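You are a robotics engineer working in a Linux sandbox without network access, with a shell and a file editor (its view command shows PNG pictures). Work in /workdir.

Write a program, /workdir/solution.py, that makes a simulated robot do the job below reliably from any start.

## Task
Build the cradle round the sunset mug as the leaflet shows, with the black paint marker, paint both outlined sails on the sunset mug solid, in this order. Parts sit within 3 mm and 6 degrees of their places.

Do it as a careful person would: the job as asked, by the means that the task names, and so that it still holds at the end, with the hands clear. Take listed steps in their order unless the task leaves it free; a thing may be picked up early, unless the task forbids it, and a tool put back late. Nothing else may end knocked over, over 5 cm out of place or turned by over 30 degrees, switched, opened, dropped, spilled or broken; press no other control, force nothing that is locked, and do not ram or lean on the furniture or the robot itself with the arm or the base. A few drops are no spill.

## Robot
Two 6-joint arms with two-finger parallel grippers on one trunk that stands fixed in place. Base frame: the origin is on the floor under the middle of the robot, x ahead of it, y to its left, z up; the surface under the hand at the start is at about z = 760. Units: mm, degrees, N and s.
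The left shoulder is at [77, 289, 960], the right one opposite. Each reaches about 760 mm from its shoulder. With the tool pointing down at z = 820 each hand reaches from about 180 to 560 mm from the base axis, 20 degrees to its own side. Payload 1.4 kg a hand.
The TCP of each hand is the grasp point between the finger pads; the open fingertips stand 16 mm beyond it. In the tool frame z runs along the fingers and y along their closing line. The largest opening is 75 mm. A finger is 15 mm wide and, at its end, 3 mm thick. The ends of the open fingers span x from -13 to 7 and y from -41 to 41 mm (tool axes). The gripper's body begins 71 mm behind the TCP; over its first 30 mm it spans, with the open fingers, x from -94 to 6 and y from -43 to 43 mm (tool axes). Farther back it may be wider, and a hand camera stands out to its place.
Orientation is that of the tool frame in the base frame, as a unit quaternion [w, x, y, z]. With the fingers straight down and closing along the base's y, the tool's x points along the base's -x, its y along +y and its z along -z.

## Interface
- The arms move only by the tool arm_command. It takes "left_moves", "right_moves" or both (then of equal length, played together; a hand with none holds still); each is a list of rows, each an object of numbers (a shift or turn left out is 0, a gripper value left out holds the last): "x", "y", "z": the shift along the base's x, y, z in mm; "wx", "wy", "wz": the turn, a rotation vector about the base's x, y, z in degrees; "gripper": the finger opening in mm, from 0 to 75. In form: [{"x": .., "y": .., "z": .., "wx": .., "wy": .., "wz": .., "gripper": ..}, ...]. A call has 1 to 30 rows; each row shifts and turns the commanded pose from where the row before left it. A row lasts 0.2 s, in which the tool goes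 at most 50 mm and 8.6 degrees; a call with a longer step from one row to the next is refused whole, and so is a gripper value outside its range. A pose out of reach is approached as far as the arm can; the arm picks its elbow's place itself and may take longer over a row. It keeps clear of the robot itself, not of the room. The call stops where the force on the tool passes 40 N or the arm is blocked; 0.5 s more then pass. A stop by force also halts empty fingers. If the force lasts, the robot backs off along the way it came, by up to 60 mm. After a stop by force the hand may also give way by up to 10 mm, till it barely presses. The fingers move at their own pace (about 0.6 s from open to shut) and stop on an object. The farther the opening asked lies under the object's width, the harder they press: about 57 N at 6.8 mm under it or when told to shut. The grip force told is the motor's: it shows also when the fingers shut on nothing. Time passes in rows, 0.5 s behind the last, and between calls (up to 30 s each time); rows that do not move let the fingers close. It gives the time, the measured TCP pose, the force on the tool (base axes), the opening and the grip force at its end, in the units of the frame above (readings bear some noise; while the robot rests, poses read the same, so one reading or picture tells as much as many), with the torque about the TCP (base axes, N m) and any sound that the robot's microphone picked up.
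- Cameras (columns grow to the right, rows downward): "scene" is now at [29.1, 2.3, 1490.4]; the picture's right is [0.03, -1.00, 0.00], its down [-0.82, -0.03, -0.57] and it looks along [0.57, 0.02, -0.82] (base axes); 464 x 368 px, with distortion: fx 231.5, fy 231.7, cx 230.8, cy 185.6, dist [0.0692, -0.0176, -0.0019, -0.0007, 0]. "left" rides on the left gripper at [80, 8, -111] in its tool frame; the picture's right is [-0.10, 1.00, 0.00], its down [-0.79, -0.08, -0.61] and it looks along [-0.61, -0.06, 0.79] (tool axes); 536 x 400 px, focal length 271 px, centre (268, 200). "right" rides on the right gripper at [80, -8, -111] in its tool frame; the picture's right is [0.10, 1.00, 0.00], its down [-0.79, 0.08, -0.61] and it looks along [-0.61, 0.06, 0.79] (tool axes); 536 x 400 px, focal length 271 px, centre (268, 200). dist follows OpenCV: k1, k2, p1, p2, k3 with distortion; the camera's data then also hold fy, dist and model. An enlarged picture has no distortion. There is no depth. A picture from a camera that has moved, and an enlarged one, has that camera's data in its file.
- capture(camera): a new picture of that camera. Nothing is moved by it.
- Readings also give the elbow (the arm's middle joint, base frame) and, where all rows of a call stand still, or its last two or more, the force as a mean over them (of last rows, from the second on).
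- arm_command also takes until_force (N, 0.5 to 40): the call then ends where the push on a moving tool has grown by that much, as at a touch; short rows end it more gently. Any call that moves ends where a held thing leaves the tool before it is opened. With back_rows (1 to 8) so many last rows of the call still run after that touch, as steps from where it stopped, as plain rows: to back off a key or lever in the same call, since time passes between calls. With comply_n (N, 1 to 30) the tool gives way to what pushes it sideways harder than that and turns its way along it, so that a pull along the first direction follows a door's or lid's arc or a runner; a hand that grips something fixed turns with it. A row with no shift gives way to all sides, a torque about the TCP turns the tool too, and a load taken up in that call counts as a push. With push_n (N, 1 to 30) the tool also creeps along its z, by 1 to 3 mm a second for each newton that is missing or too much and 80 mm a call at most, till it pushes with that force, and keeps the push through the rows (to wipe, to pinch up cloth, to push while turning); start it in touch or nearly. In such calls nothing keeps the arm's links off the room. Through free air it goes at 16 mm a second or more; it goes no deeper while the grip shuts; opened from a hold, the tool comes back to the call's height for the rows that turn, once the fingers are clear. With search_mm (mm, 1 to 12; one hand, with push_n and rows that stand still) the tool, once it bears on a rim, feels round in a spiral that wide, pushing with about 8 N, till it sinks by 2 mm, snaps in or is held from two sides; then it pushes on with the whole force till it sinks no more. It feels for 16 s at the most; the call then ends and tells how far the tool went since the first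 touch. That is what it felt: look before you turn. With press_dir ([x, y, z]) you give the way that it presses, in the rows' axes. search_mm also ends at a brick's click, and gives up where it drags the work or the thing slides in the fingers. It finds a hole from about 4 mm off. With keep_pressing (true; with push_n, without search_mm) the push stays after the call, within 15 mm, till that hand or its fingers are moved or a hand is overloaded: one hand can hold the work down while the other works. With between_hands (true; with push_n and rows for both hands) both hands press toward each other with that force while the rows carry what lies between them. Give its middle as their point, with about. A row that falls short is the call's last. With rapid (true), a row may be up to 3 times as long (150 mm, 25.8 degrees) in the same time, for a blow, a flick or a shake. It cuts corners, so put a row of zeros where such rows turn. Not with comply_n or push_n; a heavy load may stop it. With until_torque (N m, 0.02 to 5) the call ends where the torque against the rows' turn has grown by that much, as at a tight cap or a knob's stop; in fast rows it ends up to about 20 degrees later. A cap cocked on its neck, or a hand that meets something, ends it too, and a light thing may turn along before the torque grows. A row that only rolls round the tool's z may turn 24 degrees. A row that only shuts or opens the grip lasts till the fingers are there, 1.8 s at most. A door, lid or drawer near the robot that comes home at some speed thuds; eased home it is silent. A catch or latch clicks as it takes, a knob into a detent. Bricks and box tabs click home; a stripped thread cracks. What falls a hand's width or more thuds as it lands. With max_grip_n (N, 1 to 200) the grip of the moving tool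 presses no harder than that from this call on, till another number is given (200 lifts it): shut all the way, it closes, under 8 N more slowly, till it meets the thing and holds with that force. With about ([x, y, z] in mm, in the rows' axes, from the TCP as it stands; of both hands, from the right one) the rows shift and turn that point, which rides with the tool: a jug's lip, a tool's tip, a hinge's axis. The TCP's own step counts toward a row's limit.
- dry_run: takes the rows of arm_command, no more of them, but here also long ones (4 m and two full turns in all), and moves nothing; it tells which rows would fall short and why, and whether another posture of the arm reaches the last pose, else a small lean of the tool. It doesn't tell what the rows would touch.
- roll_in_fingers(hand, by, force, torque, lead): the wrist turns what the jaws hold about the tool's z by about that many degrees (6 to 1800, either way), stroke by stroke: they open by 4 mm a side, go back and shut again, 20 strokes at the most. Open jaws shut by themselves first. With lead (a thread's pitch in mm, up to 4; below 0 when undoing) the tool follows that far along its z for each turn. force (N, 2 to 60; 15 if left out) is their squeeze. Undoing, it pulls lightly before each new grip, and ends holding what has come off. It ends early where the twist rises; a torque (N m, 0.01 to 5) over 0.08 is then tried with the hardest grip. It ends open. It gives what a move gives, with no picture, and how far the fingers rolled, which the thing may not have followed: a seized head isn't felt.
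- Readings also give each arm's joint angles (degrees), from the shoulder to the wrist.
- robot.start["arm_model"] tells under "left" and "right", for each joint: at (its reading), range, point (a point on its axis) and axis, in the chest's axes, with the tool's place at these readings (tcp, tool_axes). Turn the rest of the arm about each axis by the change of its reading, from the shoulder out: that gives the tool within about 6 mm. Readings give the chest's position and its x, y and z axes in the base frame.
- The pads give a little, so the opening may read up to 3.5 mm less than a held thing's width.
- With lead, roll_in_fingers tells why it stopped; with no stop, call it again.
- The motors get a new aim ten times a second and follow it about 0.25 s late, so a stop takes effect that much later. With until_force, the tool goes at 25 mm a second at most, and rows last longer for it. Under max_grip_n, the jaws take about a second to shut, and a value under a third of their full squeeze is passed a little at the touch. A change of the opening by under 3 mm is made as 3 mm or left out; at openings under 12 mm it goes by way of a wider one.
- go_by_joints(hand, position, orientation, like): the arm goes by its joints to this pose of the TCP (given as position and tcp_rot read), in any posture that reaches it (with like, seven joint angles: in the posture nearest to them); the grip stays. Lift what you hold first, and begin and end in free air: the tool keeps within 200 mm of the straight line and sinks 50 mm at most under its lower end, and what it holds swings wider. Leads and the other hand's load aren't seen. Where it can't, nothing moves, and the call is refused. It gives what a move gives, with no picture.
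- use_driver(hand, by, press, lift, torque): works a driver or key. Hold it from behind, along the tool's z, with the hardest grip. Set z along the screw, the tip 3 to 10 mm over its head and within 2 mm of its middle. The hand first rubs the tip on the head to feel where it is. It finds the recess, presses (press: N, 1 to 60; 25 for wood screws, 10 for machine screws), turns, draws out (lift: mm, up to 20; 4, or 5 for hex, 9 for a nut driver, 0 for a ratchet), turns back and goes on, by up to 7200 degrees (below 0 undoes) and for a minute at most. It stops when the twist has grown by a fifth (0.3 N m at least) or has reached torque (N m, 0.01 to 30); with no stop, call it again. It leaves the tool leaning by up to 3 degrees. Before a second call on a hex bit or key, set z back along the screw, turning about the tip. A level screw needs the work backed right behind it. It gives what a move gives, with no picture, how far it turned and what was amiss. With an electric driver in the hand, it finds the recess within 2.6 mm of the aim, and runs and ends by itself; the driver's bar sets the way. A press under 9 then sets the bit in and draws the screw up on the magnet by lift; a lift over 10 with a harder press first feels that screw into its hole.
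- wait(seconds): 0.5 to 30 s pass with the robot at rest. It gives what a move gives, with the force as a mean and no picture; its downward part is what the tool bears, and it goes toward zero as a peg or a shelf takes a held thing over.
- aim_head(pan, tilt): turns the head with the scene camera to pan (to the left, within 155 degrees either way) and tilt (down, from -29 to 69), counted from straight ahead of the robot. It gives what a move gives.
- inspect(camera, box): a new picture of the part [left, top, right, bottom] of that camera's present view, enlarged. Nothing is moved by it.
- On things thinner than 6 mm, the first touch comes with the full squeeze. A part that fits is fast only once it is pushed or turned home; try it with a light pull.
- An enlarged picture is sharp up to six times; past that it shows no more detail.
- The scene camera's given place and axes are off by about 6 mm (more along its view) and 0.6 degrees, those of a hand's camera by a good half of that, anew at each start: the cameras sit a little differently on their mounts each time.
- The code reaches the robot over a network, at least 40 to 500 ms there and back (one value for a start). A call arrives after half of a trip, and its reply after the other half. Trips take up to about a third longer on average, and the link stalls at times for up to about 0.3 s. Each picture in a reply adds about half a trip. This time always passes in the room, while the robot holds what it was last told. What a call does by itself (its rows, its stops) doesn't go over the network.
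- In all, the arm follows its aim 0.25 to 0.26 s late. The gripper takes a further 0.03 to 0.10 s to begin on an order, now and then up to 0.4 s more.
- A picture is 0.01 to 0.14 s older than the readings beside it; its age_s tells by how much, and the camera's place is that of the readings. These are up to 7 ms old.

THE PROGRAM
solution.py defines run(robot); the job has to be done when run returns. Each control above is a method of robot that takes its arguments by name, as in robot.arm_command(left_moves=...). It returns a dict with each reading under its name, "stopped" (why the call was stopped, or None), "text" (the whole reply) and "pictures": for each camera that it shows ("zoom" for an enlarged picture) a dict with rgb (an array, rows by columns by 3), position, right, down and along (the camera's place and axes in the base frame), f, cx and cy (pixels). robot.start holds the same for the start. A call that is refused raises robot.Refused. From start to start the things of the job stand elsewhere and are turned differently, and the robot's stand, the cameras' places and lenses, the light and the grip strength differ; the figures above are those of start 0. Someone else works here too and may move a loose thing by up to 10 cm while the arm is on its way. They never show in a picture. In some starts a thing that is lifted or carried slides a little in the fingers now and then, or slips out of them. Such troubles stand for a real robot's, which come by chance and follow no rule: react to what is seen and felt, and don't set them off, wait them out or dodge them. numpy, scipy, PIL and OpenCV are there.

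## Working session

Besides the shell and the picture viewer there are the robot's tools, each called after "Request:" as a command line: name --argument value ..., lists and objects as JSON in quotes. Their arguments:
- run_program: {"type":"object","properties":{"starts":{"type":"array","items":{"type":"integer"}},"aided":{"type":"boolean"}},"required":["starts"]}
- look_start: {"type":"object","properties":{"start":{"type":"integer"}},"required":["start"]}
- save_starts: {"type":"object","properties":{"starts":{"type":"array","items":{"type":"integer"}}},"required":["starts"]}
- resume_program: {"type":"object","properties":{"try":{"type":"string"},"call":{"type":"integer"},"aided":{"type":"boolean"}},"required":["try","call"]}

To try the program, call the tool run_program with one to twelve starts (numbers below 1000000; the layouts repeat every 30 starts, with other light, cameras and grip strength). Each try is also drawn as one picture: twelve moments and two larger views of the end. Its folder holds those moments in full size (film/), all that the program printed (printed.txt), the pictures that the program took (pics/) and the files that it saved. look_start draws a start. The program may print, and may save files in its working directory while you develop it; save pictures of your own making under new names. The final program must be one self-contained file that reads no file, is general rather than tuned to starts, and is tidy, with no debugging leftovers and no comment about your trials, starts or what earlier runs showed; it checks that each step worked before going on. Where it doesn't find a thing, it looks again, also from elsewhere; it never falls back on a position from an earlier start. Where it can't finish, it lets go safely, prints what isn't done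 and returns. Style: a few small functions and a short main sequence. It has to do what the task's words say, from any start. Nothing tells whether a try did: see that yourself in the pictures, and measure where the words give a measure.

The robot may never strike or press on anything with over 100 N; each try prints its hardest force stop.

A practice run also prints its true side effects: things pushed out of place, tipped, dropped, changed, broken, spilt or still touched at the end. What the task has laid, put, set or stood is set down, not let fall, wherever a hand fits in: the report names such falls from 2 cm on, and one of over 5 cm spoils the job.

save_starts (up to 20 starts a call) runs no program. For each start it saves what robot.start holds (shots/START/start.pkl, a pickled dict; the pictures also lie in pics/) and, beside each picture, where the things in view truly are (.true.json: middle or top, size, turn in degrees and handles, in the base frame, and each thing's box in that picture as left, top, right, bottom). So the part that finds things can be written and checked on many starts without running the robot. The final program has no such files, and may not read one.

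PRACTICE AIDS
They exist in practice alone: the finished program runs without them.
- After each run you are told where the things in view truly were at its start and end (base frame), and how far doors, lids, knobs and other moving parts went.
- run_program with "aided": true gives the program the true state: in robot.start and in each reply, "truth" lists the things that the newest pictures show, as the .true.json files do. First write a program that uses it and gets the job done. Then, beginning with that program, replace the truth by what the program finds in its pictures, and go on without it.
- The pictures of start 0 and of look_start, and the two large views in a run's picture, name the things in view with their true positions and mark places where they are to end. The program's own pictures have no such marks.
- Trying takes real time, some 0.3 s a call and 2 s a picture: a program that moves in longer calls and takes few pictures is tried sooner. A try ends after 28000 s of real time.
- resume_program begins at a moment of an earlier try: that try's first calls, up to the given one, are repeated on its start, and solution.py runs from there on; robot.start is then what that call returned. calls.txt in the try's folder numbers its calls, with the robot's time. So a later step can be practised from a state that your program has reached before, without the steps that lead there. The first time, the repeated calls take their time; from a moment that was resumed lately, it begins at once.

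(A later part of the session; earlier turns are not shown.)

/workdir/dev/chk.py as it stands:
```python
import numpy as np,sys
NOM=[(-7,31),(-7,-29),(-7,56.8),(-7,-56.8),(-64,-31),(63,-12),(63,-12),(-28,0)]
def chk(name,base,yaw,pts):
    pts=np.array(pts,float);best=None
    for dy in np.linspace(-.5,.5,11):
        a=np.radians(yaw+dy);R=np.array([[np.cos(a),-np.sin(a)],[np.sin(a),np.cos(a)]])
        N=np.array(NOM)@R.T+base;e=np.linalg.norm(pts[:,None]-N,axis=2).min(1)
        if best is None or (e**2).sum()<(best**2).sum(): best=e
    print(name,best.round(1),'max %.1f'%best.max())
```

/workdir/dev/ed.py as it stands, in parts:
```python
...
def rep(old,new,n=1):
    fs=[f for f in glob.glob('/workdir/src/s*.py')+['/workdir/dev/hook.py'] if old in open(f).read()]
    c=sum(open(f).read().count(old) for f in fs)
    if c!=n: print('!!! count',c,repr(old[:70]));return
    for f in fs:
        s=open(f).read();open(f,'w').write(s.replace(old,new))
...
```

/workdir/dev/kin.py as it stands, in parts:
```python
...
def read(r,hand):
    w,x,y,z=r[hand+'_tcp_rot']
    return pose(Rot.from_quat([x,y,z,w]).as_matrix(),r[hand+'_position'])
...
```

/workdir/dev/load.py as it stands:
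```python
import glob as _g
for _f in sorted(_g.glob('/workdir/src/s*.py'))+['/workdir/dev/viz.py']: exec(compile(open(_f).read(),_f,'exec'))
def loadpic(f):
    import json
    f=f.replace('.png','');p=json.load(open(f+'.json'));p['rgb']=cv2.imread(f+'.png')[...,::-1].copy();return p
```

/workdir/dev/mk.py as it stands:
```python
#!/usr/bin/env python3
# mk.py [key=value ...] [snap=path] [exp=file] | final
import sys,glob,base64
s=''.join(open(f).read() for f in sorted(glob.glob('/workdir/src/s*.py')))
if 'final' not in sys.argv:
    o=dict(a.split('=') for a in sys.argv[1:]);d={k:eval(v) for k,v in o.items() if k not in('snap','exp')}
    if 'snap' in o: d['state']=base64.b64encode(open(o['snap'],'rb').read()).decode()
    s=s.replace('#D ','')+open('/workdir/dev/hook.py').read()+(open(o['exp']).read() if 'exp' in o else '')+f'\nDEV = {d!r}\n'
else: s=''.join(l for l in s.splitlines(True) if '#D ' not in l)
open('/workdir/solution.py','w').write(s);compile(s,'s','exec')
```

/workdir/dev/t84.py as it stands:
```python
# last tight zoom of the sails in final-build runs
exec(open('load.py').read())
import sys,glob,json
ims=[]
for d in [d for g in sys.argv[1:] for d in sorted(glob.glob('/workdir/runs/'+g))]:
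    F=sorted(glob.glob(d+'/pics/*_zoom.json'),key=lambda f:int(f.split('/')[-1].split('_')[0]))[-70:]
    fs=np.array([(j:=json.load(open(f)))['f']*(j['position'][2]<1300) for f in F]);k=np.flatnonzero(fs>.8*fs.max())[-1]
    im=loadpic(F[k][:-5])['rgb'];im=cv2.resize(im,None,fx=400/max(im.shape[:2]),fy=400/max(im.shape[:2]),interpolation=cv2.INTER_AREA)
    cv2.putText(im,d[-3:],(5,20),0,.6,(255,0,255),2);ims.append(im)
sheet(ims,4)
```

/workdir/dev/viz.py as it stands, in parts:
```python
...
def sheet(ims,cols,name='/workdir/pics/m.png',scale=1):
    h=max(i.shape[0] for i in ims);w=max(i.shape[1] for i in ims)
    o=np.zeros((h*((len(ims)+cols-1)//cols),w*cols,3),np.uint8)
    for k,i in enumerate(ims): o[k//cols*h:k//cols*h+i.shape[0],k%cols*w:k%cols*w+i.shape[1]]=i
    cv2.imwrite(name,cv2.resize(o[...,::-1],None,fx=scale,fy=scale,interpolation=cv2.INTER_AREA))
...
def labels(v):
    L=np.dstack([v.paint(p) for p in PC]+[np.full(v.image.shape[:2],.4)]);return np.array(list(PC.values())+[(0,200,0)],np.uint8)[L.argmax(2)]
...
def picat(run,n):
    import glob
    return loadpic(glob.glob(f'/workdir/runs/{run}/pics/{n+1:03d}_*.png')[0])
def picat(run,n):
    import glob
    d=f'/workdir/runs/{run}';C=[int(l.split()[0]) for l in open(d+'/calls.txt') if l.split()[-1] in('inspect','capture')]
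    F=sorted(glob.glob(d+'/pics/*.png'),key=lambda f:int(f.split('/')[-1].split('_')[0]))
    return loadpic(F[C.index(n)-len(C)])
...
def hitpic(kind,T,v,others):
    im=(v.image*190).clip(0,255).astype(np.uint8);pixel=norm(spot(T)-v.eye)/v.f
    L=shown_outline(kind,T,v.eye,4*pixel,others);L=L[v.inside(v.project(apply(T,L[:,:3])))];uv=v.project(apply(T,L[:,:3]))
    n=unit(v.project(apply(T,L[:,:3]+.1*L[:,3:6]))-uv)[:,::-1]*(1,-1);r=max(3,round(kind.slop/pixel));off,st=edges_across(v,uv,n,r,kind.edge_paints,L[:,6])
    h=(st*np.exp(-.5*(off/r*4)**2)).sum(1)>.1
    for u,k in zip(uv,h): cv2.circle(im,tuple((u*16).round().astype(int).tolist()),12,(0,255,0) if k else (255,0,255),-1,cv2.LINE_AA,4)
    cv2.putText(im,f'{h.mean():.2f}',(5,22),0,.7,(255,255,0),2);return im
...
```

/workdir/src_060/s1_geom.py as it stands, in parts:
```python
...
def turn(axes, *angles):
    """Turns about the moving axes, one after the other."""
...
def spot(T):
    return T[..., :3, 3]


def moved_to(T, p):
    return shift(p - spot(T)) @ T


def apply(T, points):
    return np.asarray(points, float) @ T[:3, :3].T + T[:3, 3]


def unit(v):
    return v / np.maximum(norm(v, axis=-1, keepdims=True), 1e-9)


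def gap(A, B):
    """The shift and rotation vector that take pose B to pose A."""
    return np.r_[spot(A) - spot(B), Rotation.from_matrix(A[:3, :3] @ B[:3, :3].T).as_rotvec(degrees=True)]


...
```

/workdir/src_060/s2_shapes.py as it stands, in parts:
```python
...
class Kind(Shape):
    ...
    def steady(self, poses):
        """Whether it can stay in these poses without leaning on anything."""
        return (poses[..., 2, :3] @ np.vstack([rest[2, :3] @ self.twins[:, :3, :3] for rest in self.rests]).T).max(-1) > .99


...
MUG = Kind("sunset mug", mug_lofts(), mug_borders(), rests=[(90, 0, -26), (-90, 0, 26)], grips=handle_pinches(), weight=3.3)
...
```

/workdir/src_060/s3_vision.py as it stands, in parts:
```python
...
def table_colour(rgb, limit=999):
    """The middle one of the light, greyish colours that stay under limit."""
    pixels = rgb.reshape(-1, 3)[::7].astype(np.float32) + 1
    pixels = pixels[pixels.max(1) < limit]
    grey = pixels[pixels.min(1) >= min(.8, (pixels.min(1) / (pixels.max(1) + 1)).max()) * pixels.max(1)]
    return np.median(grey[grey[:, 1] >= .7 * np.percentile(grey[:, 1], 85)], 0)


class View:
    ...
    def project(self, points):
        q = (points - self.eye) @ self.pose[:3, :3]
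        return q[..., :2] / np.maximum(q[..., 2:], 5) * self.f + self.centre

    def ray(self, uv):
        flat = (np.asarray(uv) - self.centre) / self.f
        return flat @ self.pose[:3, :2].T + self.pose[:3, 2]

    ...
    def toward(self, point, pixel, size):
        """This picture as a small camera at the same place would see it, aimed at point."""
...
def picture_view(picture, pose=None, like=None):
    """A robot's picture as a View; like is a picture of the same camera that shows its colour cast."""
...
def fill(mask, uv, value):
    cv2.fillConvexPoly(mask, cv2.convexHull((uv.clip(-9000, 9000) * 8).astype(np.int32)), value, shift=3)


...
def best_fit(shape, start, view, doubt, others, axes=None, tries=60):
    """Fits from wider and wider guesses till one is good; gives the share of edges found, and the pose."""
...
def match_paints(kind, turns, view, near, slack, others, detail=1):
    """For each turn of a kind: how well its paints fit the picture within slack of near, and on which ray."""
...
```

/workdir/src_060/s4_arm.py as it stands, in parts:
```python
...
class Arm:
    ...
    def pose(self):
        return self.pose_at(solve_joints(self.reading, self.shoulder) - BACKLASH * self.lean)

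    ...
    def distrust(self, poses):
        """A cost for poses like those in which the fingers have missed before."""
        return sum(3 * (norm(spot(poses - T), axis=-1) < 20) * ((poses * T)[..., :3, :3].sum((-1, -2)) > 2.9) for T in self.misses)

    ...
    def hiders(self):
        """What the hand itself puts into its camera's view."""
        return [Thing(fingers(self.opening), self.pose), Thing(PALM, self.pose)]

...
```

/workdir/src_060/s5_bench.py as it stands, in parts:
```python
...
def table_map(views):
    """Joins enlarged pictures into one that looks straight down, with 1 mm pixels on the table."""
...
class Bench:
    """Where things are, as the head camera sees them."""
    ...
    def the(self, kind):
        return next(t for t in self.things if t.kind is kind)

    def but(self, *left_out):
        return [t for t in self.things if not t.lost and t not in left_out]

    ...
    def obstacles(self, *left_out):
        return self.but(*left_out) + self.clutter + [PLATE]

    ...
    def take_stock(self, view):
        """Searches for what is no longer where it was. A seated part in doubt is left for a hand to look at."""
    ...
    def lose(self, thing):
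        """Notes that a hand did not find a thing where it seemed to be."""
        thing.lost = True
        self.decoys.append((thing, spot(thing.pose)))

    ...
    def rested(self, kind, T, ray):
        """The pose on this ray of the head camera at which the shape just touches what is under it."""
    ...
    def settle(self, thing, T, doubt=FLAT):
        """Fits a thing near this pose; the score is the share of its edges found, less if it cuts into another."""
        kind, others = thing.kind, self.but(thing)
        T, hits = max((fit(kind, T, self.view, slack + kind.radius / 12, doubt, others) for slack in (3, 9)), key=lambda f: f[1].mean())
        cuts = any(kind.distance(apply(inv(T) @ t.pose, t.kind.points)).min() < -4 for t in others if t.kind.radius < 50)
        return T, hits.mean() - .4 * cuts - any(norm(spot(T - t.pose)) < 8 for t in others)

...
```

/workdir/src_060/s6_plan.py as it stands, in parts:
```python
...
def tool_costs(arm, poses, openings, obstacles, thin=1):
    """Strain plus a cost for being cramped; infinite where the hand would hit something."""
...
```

```bash
cd /workdir/dev; sort ../runs/060_start225/printed.txt | uniq -c; head -3 ../runs/060_start225/printed.txt; cat seq.py; python seq.py 060_start225 | sed -n 8,18p | cut -c1-260; cat t70.py; cat ../src/s3_vision.py
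```

```text
      1 Not done: the cradle is not complete and the sails are not painted (the sunset mug is not where it was).
     50 Trying again: the sunset mug is not where it was
Trying again: the sunset mug is not where it was
Trying again: the sunset mug is not where it was
Trying again: the sunset mug is not where it was
import sys,re
C=[l.split() for l in open(f'/workdir/runs/{sys.argv[1]}/calls.txt')];s=''.join(c[-1][0] for c in C)
at=[m.start() for m in re.finditer('ciiiiii',s)]
for a,b in zip(at,at[1:]+[len(s)]): print(C[a][0],C[a][1],s[a+7:b][:90])
198 422.5 aiaaiaaaaiaaaiiaiiaaaaaiiaa
232 494.7 aaiaaiaaaaiaaiiaiiaiiaaaaaiia
268 558.2 aiaaiaaaaaiaaiaaaaaa
295 611.5 aia
305 626.3 aia
315 640.8 aia
325 655.3 aacaaaaiaa
342 693.5 aacaaaaiaa
359 733.1 aacaaaaiaa
376 772.9 aacaaaaiaa
393 812.3 aacaaaaiaa
import sys
exec(open('load.py').read())
ims=[]
for run,n in specs(sys.argv[1:]):
    im=picat(run,n)['rgb'];im=cv2.resize(im,None,fx=400/max(im.shape[:2]),fy=400/max(im.shape[:2]),interpolation=cv2.INTER_AREA)
    cv2.putText(im,str(n),(5,20),0,.6,(255,0,255),2);ims.append(im)
sheet(ims,4)
# ---------------------------------------------------------------- pictures

# Each paint's range of hue, of saturation and of brightness, all from the logarithms of the colours.
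PAINTS = {"pale": ((52, 85), (.09, .29), (-1, 9)), "amber": ((51.5, 68), (.3, .75), (-9, 9)),
          "brown": ((28, 51.5), (.17, .68), (-9, -.15)), "dusky": ((-15, 75), (.06, .68), (-9, -.55)),
          "red": ((-5, 28), (.55, 9), (-9, 9)), "pink": ((-15, 28), (.13, .55), (-9, 9)),
          "sunset": ((28, 88), (.55, 9), (-9, 9)), "blue": ((180, 230), (.25, 9), (-9, 9)),
          "black": ((-999, 999), (-9, .22), (-9, -.65)), "white": ((-999, 999), (-9, .1), (-.65, 9))}
FADED = {"brown": ("pink", "dusky"), "red": ("pink",)}  # what paints may look like in glare or shade


def band(values, low, high, soft):
    return np.clip(np.minimum(values - low, high - values) / soft + .5, 0, 1)


def table_colour(rgb, limit=999):
    """The middle one of the light, greyish colours that stay under limit."""
    pixels = rgb.reshape(-1, 3)[::7].astype(np.float32) + 1
    pixels = pixels[pixels.max(1) < limit]
    grey = pixels[pixels.min(1) >= min(.8, (pixels.min(1) / (pixels.max(1) + 1)).max()) * pixels.max(1)]
    return np.median(grey[grey[:, 1] >= .7 * np.percentile(grey[:, 1], 85)], 0)


class View:
    """A picture, scaled so that the table is about 1, with its pinhole camera."""

    def __init__(self, image, pose, f, centre):
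        self.image, self.pose, self.f, self.centre = image.astype(np.float32), pose, f, np.array(centre)
        self.eye, self.masks = spot(pose), {}

    @cached_property
    def light(self):
        return cv2.GaussianBlur(self.image ** 2.2, (0, 0), .7)

    @cached_property
    def tones(self):
        r, g, b = cv2.split(np.log(cv2.GaussianBlur(self.image, (0, 0), .8) + .04))
        return (np.degrees(np.arctan2(g - b, r - g)) + 60) % 360 - 60, np.hypot(r - g, g - b), r

    def paint(self, *names):
        """How surely each pixel shows one of these paints."""
        if names not in self.masks:
            masks = [[band(t, *limits, soft) for t, limits, soft in zip(self.tones, PAINTS[n], (5, .06, .2))] for n in names]
            self.masks[names] = np.prod(masks, 1).sum(0).clip(0, 1).astype(np.float32)
        return self.masks[names]

    def faded(self, *names):
        return self.paint(*names, *(look for name in names for look in FADED.get(name, ())))

    def project(self, points):
        q = (points - self.eye) @ self.pose[:3, :3]
        return q[..., :2] / np.maximum(q[..., 2:], 5) * self.f + self.centre

    def ray(self, uv):
        flat = (np.asarray(uv) - self.centre) / self.f
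        return flat @ self.pose[:3, :2].T + self.pose[:3, 2]

    def on_level(self, uv, z):
        ray = self.ray(uv)
        return self.eye + ray * (z - self.eye[2]) / ray[..., 2:]

    def inside(self, uv, margin=3):
        return ((uv > margin) & (uv < np.array(self.image.shape[1::-1]) - 1 - margin)).all(-1)

    def toward(self, point, pixel, size):
        """This picture as a small camera at the same place would see it, aimed at point."""
        ahead = unit(point - self.eye)
        pose = frame(unit(np.cross(ahead, self.pose[:3, 0])), ahead, self.eye)
        f, centre = norm(point - self.eye) / pixel, (size - 1) / 2
        rays = (np.dstack(np.meshgrid(range(size), range(size))) - centre) / f @ pose[:3, :2].T + ahead
        smooth = cv2.GaussianBlur(self.image, (0, 0), .3 * self.f / f + .1)
        return View(sample(smooth, self.project(self.eye + 100 * rays)), pose, f, (centre, centre))

    def cover(self, things, paint=None, grow=1):
        """The pixels where the things show, or their parts of one paint."""
        mask = np.zeros(self.image.shape[:2], np.uint8)
        for thing in things:
            for solid in thing.kind.solids:
                if paint is None or solid.paint in (paint, "any"):
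                    fill(mask, self.project(apply(thing.pose, solid.corners)), 1)
        return cv2.dilate(mask, disc(grow))


def picture_view(picture, pose=None, like=None):
    """A robot's picture as a View; like is a picture of the same camera that shows its colour cast."""
    if pose is None:
        ahead = unit(np.array(picture["along"]))
        pose = frame(unit(np.cross(ahead, picture["right"])), ahead, picture["position"])
    white = table_colour((like or picture)["rgb"], 240)
    rgb = picture["rgb"] * (white[1] / white)
    rgb /= max(table_colour(rgb)[1], np.percentile(rgb[..., 0], 70))
    r, g, b = cv2.split(rgb)
    as_in_wood = g * np.minimum(g / (b + .01), 1.5) ** .6  # red is the first to burn out
    rgb[..., 0] += np.maximum(as_in_wood - r, 0) * np.clip((picture["rgb"][..., 0] - 238.) / 8, 0, 1)
    return View(rgb, pose, picture["f"], (picture["cx"], picture["cy"]))


def enlarge(robot, camera, lens, points, margin):
    """A new picture of the part of a camera's view that holds these points, given in its own frame."""
    size = np.array(lens["rgb"].shape[1::-1])
    low, high = ((points[:, :2] + m) / points[:, 2:].clip(20) * lens["f"] + (lens["cx"], lens["cy"]) for m in (-margin, margin))
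    low, high = low.min(0).clip(0, size - 40), high.max(0).clip(40, size)
    if (high - low > .9 * size[0]).any():
        return robot.capture(camera=camera)["pictures"][camera]
    return robot.inspect(camera=camera, box=np.r_[low, high].astype(int).tolist())["pictures"]["zoom"]


def sample(image, uv):
    uv = uv.astype(np.float32)
    return cv2.remap(image, uv[..., 0], uv[..., 1], cv2.INTER_LINEAR, borderMode=cv2.BORDER_REPLICATE)


def disc(radius):
    return cv2.getStructuringElement(cv2.MORPH_ELLIPSE, (2 * radius + 1, 2 * radius + 1))


def fill(mask, uv, value):
    cv2.fillConvexPoly(mask, cv2.convexHull((uv.clip(-9000, 9000) * 8).astype(np.int32)), value, shift=3)


def shown_outline(shape, T, eye, step, others):
    outline = shape.outline(apply(inv(T), eye), step)
    for other in others:
        back, margin = inv(other.pose), -1 if other.kind in (BASE, BOARD) else 1
        outline = outline[~other.kind.hides(apply(back, eye), apply(back @ T, outline[:, :3]), margin)]
    return outline


def edges_across(view, uv, normal, reach, paints, groups):
    """Offsets and strengths of the picture's edges along each normal that have the right paint behind them."""
    steps = np.arange(-reach - 3, reach + 4.)
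    line = uv[:, None] + normal[:, None] * steps[:, None]
    light = sum(sample(view.light, line + side * normal[:, None, ::-1] * (1, -1)) for side in (-1.5, 0, 1.5)) / 3
    slope = norm(light[:, 3:-1] - light[:, 1:-3], axis=2)
    a, b, c = slope[:, :-2], slope[:, 1:-1], slope[:, 2:]
    offset = steps[3:-3] + np.clip(.5 * (a - c) / np.minimum(a - 2 * b + c, -1e-6), -.5, .5)
    tone = light ** .3
    strength = np.clip(norm(tone[:, 4:-2] - tone[:, 2:-4], axis=2) * 12 - .25, 0, 1)
    paint = sum(sample(view.faded(*paints[int(k)]), line) * (groups == k)[:, None] for k in np.unique(groups))
    return offset, strength * ((b >= a) & (b > c)) * (paint[:, :-6] * (1 - .4 * paint[:, 6:]) + .05)


def likely_steps(T, doubt, axes):
    """The nudges of T, as columns, that shift and turn it by doubt along and about these axes."""
    R = axes[:3, :3]
    return np.block([[R, np.radians(np.cross(R.T, spot(T) - spot(axes)).T)], [0 * R, R]]) * doubt


def fit(shape, start, view, slack, doubt, others=(), axes=None, guess=np.zeros(6)):
    """Moves a shape onto the picture's edges from up to slack away, beginning guess times its doubt off.

    Returns the pose, and for each point of the outline whether an edge lies there."""
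    steps = likely_steps(start, doubt, shift(spot(start)) if axes is None else axes)
    T, prior = nudge(start, steps @ guess), inv(steps @ steps.T)
    pixel = norm(spot(T) - view.eye) / view.f
    for reach in (np.geomspace(slack, shape.slop, 4) / pixel).clip(3).round():
        outline = shown_outline(shape, T, view.eye, 4 * pixel, others)
        points, runs, groups = np.hsplit(outline[view.inside(view.project(apply(T, outline[:, :3])))], (3, 6))
        if len(points) < 12:
            return start, np.zeros(1, bool)
        uv = view.project(apply(T, points))
        normal = unit(view.project(apply(T, points + .1 * runs)) - uv)[:, ::-1] * (1, -1)
        offset, strength = edges_across(view, uv, normal, reach, shape.edge_paints, groups[:, 0])
        for spread in reach * np.array([.6, .45, .3, .25]):
            seen = apply(T, points)
            q = apply(inv(view.pose), seen)
            miss = offset - ((view.project(seen) - uv) * normal).sum(1)[:, None]
            vote = strength * np.exp(-.5 * (miss / spread) ** 2)
            votes = vote.sum(1)
            J = np.c_[normal, -(normal * q[:, :2]).sum(1) / q[:, 2]] * (view.f / q[:, 2:]) @ view.pose[:3, :3].T
            J = np.c_[J, np.radians(np.cross(seen - spot(T), J))]
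            JW = J.T * votes / (votes + .15) / spread ** 2 * min(1, 80 / len(points))
            T = nudge(T, np.linalg.solve(JW @ J + prior, JW @ ((vote * miss).sum(1) / (votes + 1e-9)) - prior @ gap(T, start)))
    return T, votes > .1


def best_fit(shape, start, view, doubt, others, axes=None, tries=60):
    """Fits from wider and wider guesses till one is good; gives the share of edges found, and the pose."""
    best = (0, start)
    for k, guess in enumerate(np.random.default_rng(0).normal(size=(tries, 6)) * np.linspace(0, 3, tries)[:, None] ** .5):
        pose, hits = fit(shape, start, view, 2 + max(doubt[:3]) * (1 + k % 3), doubt, others, axes, guess)
        best = max(best, (hits.mean() - .004 * norm(gap(pose, start)), pose), key=lambda b: b[0])
        if best[0] > .88 - k / 200:
            break
    return best


def match_paints(kind, turns, view, near, slack, others, detail=1):
    """For each turn of a kind: how well its paints fit the picture within slack of near, and on which ray."""
    pixel, size = kind.radius / 22 / detail, 58 * detail
    play = int(slack / pixel) + 1
    small = view.toward(near, pixel, size + 2 * play)
    masks = {p: (.4 * small.paint(p) + .6 * small.faded(p), small.cover(others, p).astype(np.float32)) for p in kind.paints}
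    own = np.dstack([mask * (1 - .5 * taken) for mask, taken in masks.values()])
    stray = sum(mask * (1 - taken) for p, (mask, taken) in masks.items() if p != "white")
    scores, rays = [], []
    for T in turns:
        T, labels = moved_to(T, near), np.zeros((size, size), np.uint8)
        placed = [(apply(T, s.corners), kind.paints.index(s.paint) + 1) for s in kind.solids]
        for corners, label in sorted(placed, key=lambda s: -norm(s[0].mean(0) - view.eye)):
            fill(labels, small.project(corners) - play, label)
        body = (labels > 0).astype(np.float32)
        layers = (labels[..., None] == 1 + np.arange(len(kind.paints))).astype(np.float32)
        around = cv2.matchTemplate(stray, cv2.dilate(body, disc(4 * detail)) - body, cv2.TM_CCORR)
        _, score, _, at = cv2.minMaxLoc(cv2.matchTemplate(own, layers, cv2.TM_CCORR) / (body.sum() + around))
        scores.append(score)
        rays.append(small.ray(small.centre + at - play))
    return np.array(scores), unit(np.array(rays))


def best_distinct(kind, turns, scores, count):
    """Indices of the best scoring turns of a kind, no two of them alike."""
    scores, chosen = scores.copy(), []
    while len(chosen) < count and scores.max() > 0:
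        chosen.append(scores.argmax())
        scores[np.einsum("aij,bij->ab", turns[:, :3, :3], (turns[chosen[-1]] @ kind.twins)[:, :3, :3]).max(1) > 2.8] = 0
    return chosen
```

```bash
cd /workdir/dev && python t70.py 60/225:276,297,303,313,323,334,339,356
```

```text
(no output)
```

View /workdir/pics/m.png

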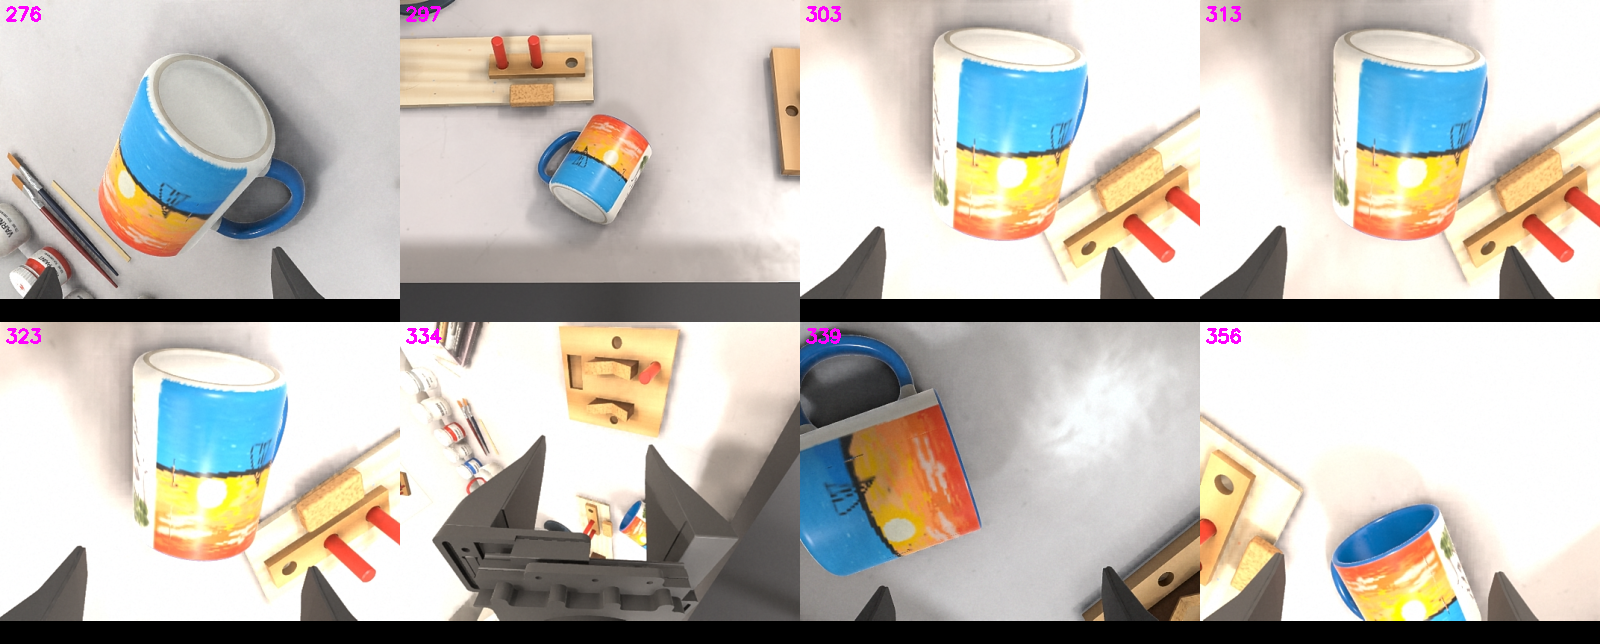

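```bash
cd /workdir/dev && sed -n '59,80p' viz.py; cat t92.py; ls ../runs/060_start225/pics | head -8; cat > t97.py <<'E'
exec(open('load.py').read())
run='060_start225'
lens=loadpic(f'/workdir/runs/{run}/pics/000_right');print('white',table_colour(lens['rgb'],240))
b=Bench(None)
b.take_stock(table_map([picture_view(picat(run,k)) for k in range(296,302)]))
t=b.the(MUG);print(spot(t.pose),[x.kind.name for x in b.things if x.lost])
for n in (303,313,323):
    p=picat(run,n);near=picture_view(p,None,lens);others=b.but(t)
    turns=np.array([turn("z", a) @ t.pose for a in range(-9, 10, 3)])
    s,r=match_paints(MUG,turns,near,spot(t.pose),16+MUG.radius/4,others);print(n,s,'table',near.image[20,20],[x[20,20] for x in near.tones],[x[120,320] for x in near.tones])
    k=s.argmax();seen=moved_to(turns[k],near.eye+r[k]*norm(spot(t.pose)-near.eye))
    share,seen=best_fit(MUG,seen,near,(3,3,4,2,2,5),others,tries=15)
    print(share,gap(seen,t.pose),[match_paints(MUG, [P], view, spot(P), 0, others, 3)[0][0] for P, view in ((seen, near), (t.pose, b.view))])
sheet([lens['rgb'],labels(near),hitpic(MUG,seen,near,others)],3)
E
python t97.py
```

```text
def surveys(run):
    C=[(int(l.split()[0]),l.split()[-1]) for l in open(f'/workdir/runs/{run}/calls.txt')]
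    return [n for i,(n,k) in enumerate(C[:-6]) if k=='capture' and all(c[1]=='inspect' for c in C[i+1:i+7])]
import sys
exec(open('load.py').read().replace('/src/','/'+sys.argv[1]+'/'))
gain=float(sys.argv[2]);ims=[]
def G(p): p['rgb']=(p['rgb']*gain).clip(0,255).astype(np.uint8);return p
for run in sys.argv[3:]:
    caps=surveys(run)[:16];b=Bench(None)
    for c in caps:
        v=table_map([picture_view(G(picat(run,k))) for k in range(c+1,c+7)])
        if run.endswith('221') and c==105: b.the(BASE).pose=shift(400,-310,760)@turn('z',88)
        b.take_stock(v)
        for s in LEAFLET:
            for t in b.but():
                if b.near_seat(t,s): t.seat=s
        B=b.the(BASE)
        print(c,gap(B.pose,np.eye(4))[[0,1,5]].round(),' '.join('LOST' if t.lost else '%.2f'%fit(t.kind,t.pose,v,5,FLAT,b.but(t))[1].mean() for t in b.things))
        if c in (caps[0],caps[-1]): ims+=[draw(v,b.but()+b.clutter)[100:620,150:1200],labels(v)[100:620,150:1200]]
sheet(ims,2,scale=.8)
000_left.json
000_left.png
000_right.json
000_right.png
000_scene.json
000_scene.png
005_scene.json
005_scene.png
white [181. 172. 162.]
[312.16   1.31 800.92] []
303 [0.53 0.54 0.56 0.57 0.59 0.59 0.59] table [0.88 0.85 0.85] [np.float32(1.3469086), np.float32(0.027939716), np.float32(-0.08851478)] [np.float32(197.91684), np.float32(0.9567727), np.float32(-1.1187512)]
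0.17438044568543645 [-29.44 -10.25 -20.4   -0.98   4.06   4.78] [np.float64(0.5285555720329285), np.float64(0.6818159818649292)]
313 [0.53 0.54 0.56 0.57 0.58 0.58 0.58] table [0.8  0.78 0.78] [np.float32(7.5311737), np.float32(0.02927296), np.float32(-0.16573608)] [np.float32(200.65063), np.float32(0.95658654), np.float32(-1.1678456)]
0.2087220146307959 [-31.22  -8.66 -19.63  -1.58   1.47   7.52] [np.float64(0.47223833203315735), np.float64(0.6818159818649292)]
323 [0.53 0.54 0.56 0.57 0.58 0.59 0.59] table [0.9  0.88 0.88] [np.float32(4.8040543), np.float32(0.02429772), np.float32(-0.06148716)] [np.float32(196.61984), np.float32(0.9426692), np.float32(-1.0800433)]
0.22836882042460907 [-31.63  -8.41 -20.57   0.37   2.89   4.82] [np.float64(0.4847029149532318), np.float64(0.6818159818649292)]
```

View /workdir/pics/m.png

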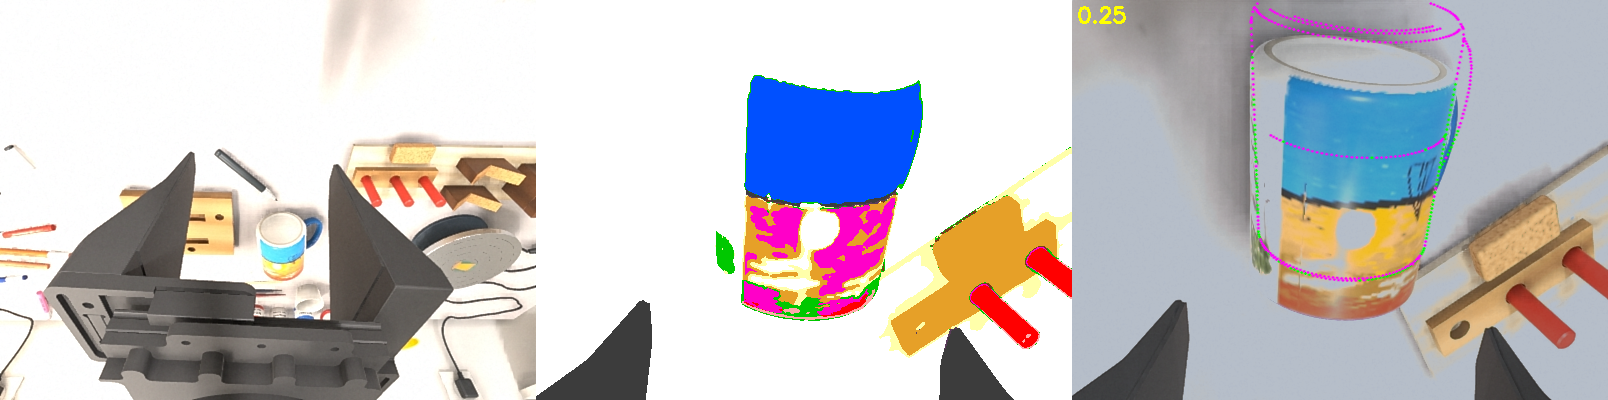

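```bash
cd /workdir/dev && cat > t97.py <<'E'
exec(open('load.py').read())
run='060_start225'
lens=loadpic(f'/workdir/runs/{run}/pics/000_right');print('white',table_colour(lens['rgb'],240))
b=Bench(None)
b.take_stock(table_map([picture_view(picat(run,k)) for k in range(296,302)]))
t=b.the(MUG);print(spot(t.pose),[x.kind.name for x in b.things if x.lost]);ims=[]
for n in (303,313,323):
    p=picat(run,n);near=picture_view(p,None,lens);others=b.but(t)
    for _ in range(5):
        uv=near.project(t.corners);a,c=unit(near.ray((uv.min(0)+uv.max(0))/2)),near.pose[:3,2]
        R=np.eye(4);R[:3,:3]=Rotation.from_rotvec(np.cross(c,a)).as_matrix();near=picture_view(p,moved_to(R@near.pose,near.eye),lens)
    print('turned',gap(near.pose,picture_view(p).pose))
    turns=np.array([turn("z", a) @ t.pose for a in range(-9, 10, 3)])
    s,r=match_paints(MUG,turns,near,spot(t.pose),16+MUG.radius/4,others);f,fr=match_paints(MUG,turns,b.view,spot(t.pose),15,others);print(n,s,f)
    k=(s+f).argmax();T=b.rested(MUG,turns[k],fr[k]);seen=moved_to(T,near.eye+r[k]*norm(spot(T)-near.eye))
    ims.append(hitpic(MUG,seen,near,others))
    share,seen=best_fit(MUG,seen,near,(3,3,4,2,2,5),others,tries=15)
    T,fs=b.settle(t,moved_to(seen,spot(T)),(9,9,.01,.5,.5,1))
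    P=[match_paints(MUG, [P], view, spot(P), 0, others, 3)[0][0] for P, view in ((seen, near), (T, b.view))]
    print(share,gap(seen,t.pose),P,fs,'score',2*P[0]+P[1]+share+.5*fs+.3*MUG.steady(T))
    ims.append(hitpic(MUG,seen,near,others))
sheet(ims[:3],3)
E
python t97.py
```

```text
white [181. 172. 162.]
[312.16   1.31 800.92] []
turned [ 0.    0.    0.    9.72 12.82 10.25]
303 [0.17 0.18 0.2  0.22 0.23 0.25 0.26] [0.61 0.62 0.62 0.62 0.62 0.61 0.61]
0.01390764086642151 [ 17.17 -44.89   4.08   0.1    0.07   5.42] [np.float64(0.3110607862472534), np.float64(0.6790633201599121)] 0.5355029585798816 score 1.8828440128107815
turned [ 0.    0.    0.    9.72 12.74 10.22]
313 [0.17 0.18 0.2  0.22 0.23 0.25 0.26] [0.61 0.62 0.62 0.62 0.62 0.61 0.61]
0.021338871376309566 [ 14.25 -41.27   2.24   0.01   0.1    6.52] [np.float64(0.30337077379226685), np.float64(0.6778305768966675)] 0.5266272189349113 score 1.8692246053249664
turned [ 0.    0.    0.    9.68 12.76 10.12]
323 [0.17 0.19 0.2  0.22 0.23 0.25 0.26] [0.61 0.62 0.62 0.62 0.62 0.61 0.61]
0.016706575316662864 [ 16.76 -42.89   4.    -0.06   0.05   6.46] [np.float64(0.30908605456352234), np.float64(0.6791257262229919)] 0.5325443786982249 score 1.880276600015812
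```

```bash
cd /workdir/dev && sed -i 's/,near.pose\[:3,2\]$/,unit(near.ray((267.5,199.5)))/' t97.py && python t97.py; python - <<'E'
exec(open('/workdir/dev/load.py').read())
for n in (2+9,303):
    try:
        p=picat('060_start225',n);print({k:v for k,v in p.items() if k!='rgb'})
    except Exception as e: print(e)
E
python seq.py 060_start225 | head -8
```

```text
white [181. 172. 162.]
[312.16   1.31 800.92] []
turned [ 0.    0.    0.    5.26 -3.79  2.44]
303 [0.52 0.54 0.55 0.56 0.58 0.59 0.59] [0.61 0.62 0.62 0.62 0.62 0.61 0.61]
0.20600517878728938 [-16.46  17.17  -5.13   1.48   2.54   7.54] [np.float64(0.5512091517448425), np.float64(0.646648645401001)] 0.347953216374269 score 2.4290487358651096
turned [ 0.    0.    0.    5.27 -3.87  2.41]
313 [0.53 0.54 0.55 0.56 0.58 0.58 0.59] [0.61 0.62 0.62 0.62 0.62 0.61 0.61]
0.20603093287443922 [-15.88  17.31  -5.53   1.64   2.36   7.64] [np.float64(0.5489717125892639), np.float64(0.6457468867301941)] 0.35276967930029157 score 2.426106084433307
turned [ 0.    0.    0.    5.27 -3.64  2.48]
323 [0.51 0.53 0.55 0.57 0.57 0.58 0.59] [0.61 0.62 0.62 0.62 0.62 0.61 0.61]
0.18904884086020127 [-16.72  17.75  -5.94   0.99   2.51   7.15] [np.float64(0.5459160208702087), np.float64(0.6478747725486755)] 0.3724340175953079 score 2.414972663946948
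11 is not in list
{'position': [160.4, -60.6, 1029.3], 'right': [0.3379, 0.8781, 0.3389], 'down': [0.5859, -0.478, 0.6544], 'along': [0.7367, -0.0226, -0.6759], 'f': 585.2, 'cx': 271.2, 'cy': 408.6, 'age_s': 0.036}
4 11.9 aaiaaaaiaaaiaaiaaaaaiaaaaiaaaaaa
43 119.0 aaiaaiaaaaaaaaa
65 155.6 aiaaiaaaaaaaaaa
87 193.7 aaiaaaiaaaaaaaaa
110 240.4 aiaaaaiaaaaiaiaaaaaaa
138 301.7 aiaaiaaaiaiiaiiaiiaaaaaiia
171 363.5 aiaaaaiaaaiaiaaaaaaa
198 422.5 aiaaiaaaaiaaaiiaiiaaaaaiiaa
```

View /workdir/pics/m.png

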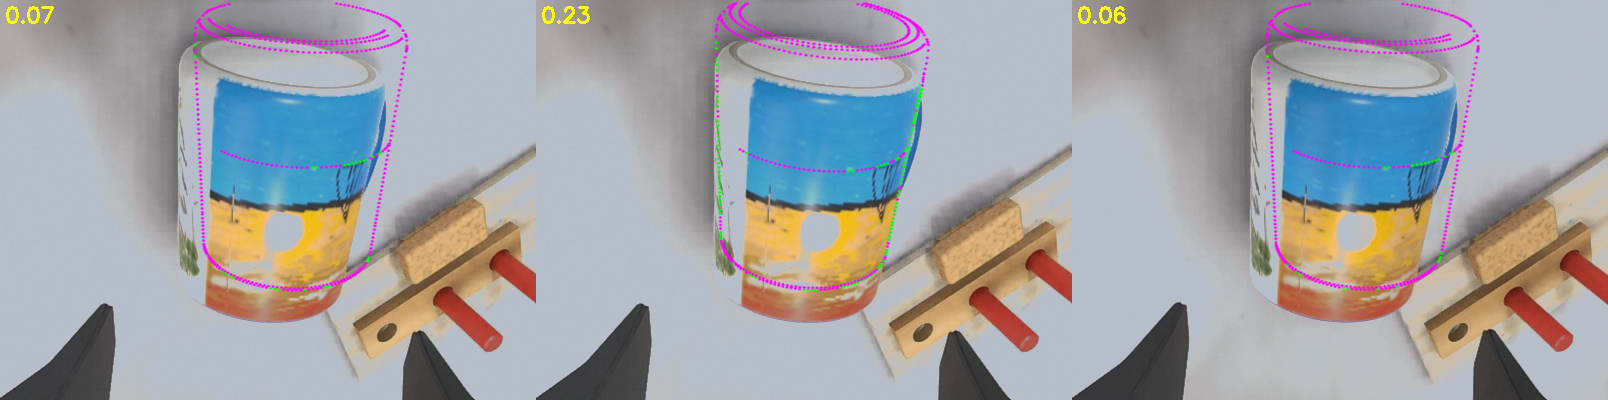

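```bash
cd /workdir/dev && cat > t98.py <<'E'
exec(open('t97.py').read().replace('(303,313,323)','(303,)'))
share,true=best_fit(MUG,t.pose,near,(6,6,6,2,2,5),others);print(share,gap(true,t.pose))
print(best_fit(MUG,t.pose,near,(3,3,4,2,2,5),others,tries=15)[0])
for P in (true,seen): print([match_paints(MUG,[P],near,spot(P),0,others,d)[0] for d in (1,3)])
kind=MUG;pixel,size=kind.radius/22,58;play=int(38/pixel)+1
small=near.toward(spot(t.pose),pixel,size+2*play);L=np.zeros((size+2*play,)*2,np.uint8)
placed=[(apply(t.pose,s.corners),kind.paints.index(s.paint)+1) for s in kind.solids]
for c,l in sorted(placed,key=lambda s:-norm(s[0].mean(0)-near.eye)): fill(L,small.project(c),l)
C=np.array([(0,200,0)]+[PC[p] for p in kind.paints],np.uint8)
up=lambda a:cv2.resize(a,(400,400),interpolation=0)
sheet([hitpic(MUG,true,near,others),up(labels(small)),up(C[L])],3)
E
python t98.py
```

```text
white [181. 172. 162.]
[312.16   1.31 800.92] []
turned [ 0.    0.    0.    5.26 -3.79  2.44]
303 [0.52 0.54 0.55 0.56 0.58 0.59 0.59] [0.61 0.62 0.62 0.62 0.62 0.61 0.61]
0.20600517878728938 [-16.46  17.17  -5.13   1.48   2.54   7.54] [np.float64(0.5512091517448425), np.float64(0.646648645401001)] 0.347953216374269 score 2.4290487358651096
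0.5321781361952859 [-6.4   7.72  1.01 -0.38 -0.4   4.24]
0.5381202974943672
[array([0.55]), array([0.58])]
[array([0.58]), array([0.55])]
```

View /workdir/pics/m.png

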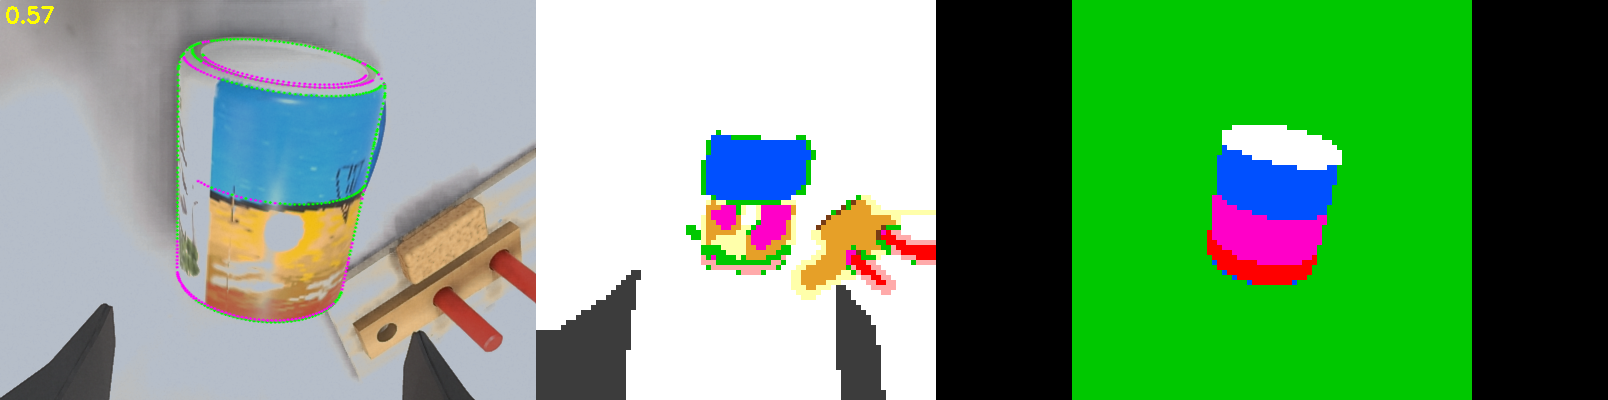

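```bash
cd /workdir/dev; ls cases | wc -l; ls cases | head -5; grep -l "excase" t*.py; cat t93.py
```

```text
111
035_start19_360.pkl
035_start19_360.pkl2
035_start19_386.pkl
035_start19_386.pkl2
035_start19_421.pkl
t53.py
t56.py
t58.py
# search for a part that lies on the base, believed (a) at the board (b) near where it is
import sys,glob
exec(open('load.py').read().replace('/src/','/'+sys.argv[1]+'/'))
rng=np.random.default_rng(0);res={}
for run in sys.argv[2:]:
    done=set()
    for c in surveys(run):
        f=f'/workdir/runs/{run}/snap{c-1:04d}.pkl'
        if not glob.glob(f): continue
        b=snap(f)[1];new=[k for k,t in enumerate(b.things) if t.seat and k not in done]
        if not new: continue
        v=table_map([picture_view(picat(run,k)) for k in range(c+1,c+7)])
        for k in new:
            done.add(k)
            for mode in 'ab':
                b=snap(f)[1];b.take_stock(v);t=b.things[k];T=t.pose;t.seat=None;t.lost=True
                t.pose=shift(spot(b.the(BOARD).pose)+30*Z) if mode=='a' else shift(rng.normal(size=3)*(30,30,0)+50*Z)@T
                t0=time.time();b.search(t);e=norm(spot(t.pose)-spot(T))
                res.setdefault((t.kind.name,mode),[]).append('L' if t.lost else '%.0f'%e)
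for k,v in res.items(): print(k,' '.join(v))
```

```bash
cd /workdir/dev && cat > e60.py <<'E'
from ed import rep
rep('''            seen = moved_to(T, near.eye + near_rays[k] * norm(spot(T) - near.eye))
            share, seen = best_fit(kind, seen, near, (3, 3, 4, tilt, tilt, 5), others + arm.hiders(), tries=15)
''','''            for guess in (moved_to(T, near.eye + near_rays[k] * norm(spot(T) - near.eye)), T):
                share, seen = best_fit(kind, guess, near, (3, 3, 4, tilt, tilt, 5), others + arm.hiders(), tries=15)
                if share > .48 or kind is not MUG:  # glare washes out the paints of its print
                    break
''')
rep('''    if not ways:
        bench.lose(thing)
''','''    if not ways:
        arm.misses.append(arm.pose)
        bench.lose(thing)
''')
rep('''    costs = tool_costs(arm, poses, 75, bench.obstacles()) + norm(spot(poses) - target, axis=1) / 80
''','''    costs = tool_costs(arm, poses, 75, bench.obstacles()) + norm(spot(poses) - target, axis=1) / 80 + arm.distrust(poses)
''')
rep('''"""A cost for poses like those in which the fingers have missed before."""''','''"""A cost for poses like those in which the fingers or the camera have missed before."""''')
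rep('''        self.decoys.append((thing, spot(thing.pose)))''','''        self.decoys = self.decoys[-3:] + [(thing, spot(thing.pose))]''')
rep('''"""Notes that a hand did not find a thing where it seemed to be."""''','''"""Notes for a while that a hand did not find a thing where it seemed to be."""''')
E
grep -c "washes out" ../src/s7_skills.py; PYTHONPATH=. python e60.py; python - <<'E'
import cv2,glob,numpy as np
R={}
for f in glob.glob('/workdir/runs/0[4-6]*/pics/000_*.png')+glob.glob('/workdir/shots/*/pics/000_*.png'):
    im=cv2.imread(f);R[(f.split('/')[3].split('start')[-1],f.split('_')[-1][:-4])]=(round(float((im.min(2)>248).mean()),2),int(im.mean()))
print(len(R))
for c in ('right','left','scene'): print(c,[(k[0],v) for k,v in sorted(R.items(),key=lambda x:-x[1][0]) if k[1]==c][:9])
E
cat t58.py; diff -r ../src ../src_060 | wc -l
```

```text
0
420
right [('225', (0.49, 199)), ('8', (0.27, 181)), ('241', (0.24, 177)), ('2', (0.21, 192)), ('103', (0.2, 178)), ('92', (0.18, 183)), ('140', (0.17, 175)), ('9', (0.15, 179)), ('610', (0.12, 178))]
left [('64', (0.17, 161)), ('613', (0.13, 169)), ('5', (0.09, 150)), ('1', (0.07, 149)), ('230', (0.04, 141)), ('170', (0.04, 139)), ('284', (0.03, 162)), ('29', (0.03, 158)), ('200', (0.02, 139))]
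scene [('601', (0.35, 197)), ('221', (0.31, 181)), ('220', (0.25, 181)), ('80', (0.24, 187)), ('604', (0.13, 174)), ('0', (0.09, 162)), ('606', (0.08, 175)), ('82', (0.07, 163)), ('93', (0.07, 164))]
exec(open('load.py').read())
C=[]
for name in ('035_start1_501 040_start31_546 040_start31_572 040_start46_631 040_start46_661 043_start34_741 043_start59_534 035_start3_559 043_start53_657 040_start46_689').split():
    arm,b,t,near=excase(name+'.pkl');arm.look=lambda *a:near
    C.append((max(readings(arm,b,t),key=lambda w:w[0]+.5*np.log(w[1]))[3],near))
def mk(p): return Shape([(cushion(p[0],p[1],p[2],11,p[3]),'amber dusky'),([rect(p[4],p[5],(0,0,p[8])),rect(p[6],p[7],(0,0,-2))],'amber dusky')])
def score(p,show=False):
    S=mk(p);r=[];ims=[]
    for T,v in C:
        P,h=max((fit(S,T,v,s,(3,3,4,2,2,2)) for s in (1.2,2.2)),key=lambda f:f[1].mean());r.append(h.mean())
        if show: uv=v.project(spot(T)).astype(int);x0,y0=np.clip(uv-130,0,(276,140));ims.append(hitpic(S,P,v,[])[y0:y0+260,x0:x0+260]);print(P[2,:3])
    if show: sheet(ims,5,scale=1.2)
    return np.mean(r)
print(score([26,54,-1,3,14,36,14,36,-11]))
p=np.array([26,54,-3,3,12,36,12,36,-11.]);best=score(p);print(best)
for step in (1,.5,.5):
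    for k in (2,3,4,5,6,7,8):
        for d in (step,-step):
            q=p.copy();q[k]+=d;s=score(q)
            if s>best: p,best=q,s;break
    print(p,best)
score(p,True)
29
```

```bash
cd /workdir/dev && python mk.py final && cp -r ../src ../src_061 && python -c "
exec(open('/workdir/solution.py').read());print('imports ok')" && cat > c60.py <<'E'
from chk import chk
chk(226,(415,-306),-4,[(410,-275),(406,-334),(403,-362),(412,-249),(349,-332),(478,-323),(477,-323),(387,-303)])
chk(227,(384,-298),-1,[(377,-267),(376,-327),(375,-355),(377,-241),(318,-328),(446,-312),(445,-312),(356,-298)])
chk(228,(414,-304),-1,[(407,-273),(405,-333),(405,-360),(408,-247),(348,-333),(476,-317),(475,-317),(385,-303)])
chk(229,(412,-314),-6,[(408,-283),(402,-342),(399,-370),(410,-257),(345,-339),(473,-332),(472,-332),(384,-310)])
chk(230,(407,-306),-2,[(399,-335),(402,-275),(398,-363),(402,-249),(342,-334),(470,-320),(470,-319),(380,-305)])
chk(231,(399,-302),-2,[(393,-271),(391,-331),(390,-360),(394,-246),(334,-331),(461,-316),(461,-316),(371,-300)])
chk(232,(389,-303),-3,[(383,-272),(381,-332),(379,-360),(384,-246),(324,-331),(452,-318),(452,-319),(361,-301)])
E
python c60.py; python t84.py '060_start22[6-9]' '060_start23*'
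```

```text
imports ok
226 [0.6 0.4 0.6 0.5 0.3 1.1 0.2 0.8] max 1.1
227 [0.8 0.3 0.7 1.4 1.4 0.8 1.8 0.7] max 1.8
228 [0.8 1.3 0.8 0.5 1.3 0.9 1.8 1. ] max 1.8
229 [0.6 0.2 0.4 0.7 0.6 0.5 1.5 1.2] max 1.5
230 [0.3 1.  0.5 0.1 0.9 0.4 1.2 1. ] max 1.2
231 [0.2 0.3 1.5 1.  0.1 0.6 0.6 1.1] max 1.5
232 [0.6 0.5 0.7 0.7 0.4 0.6 1.2 0.7] max 1.2
```

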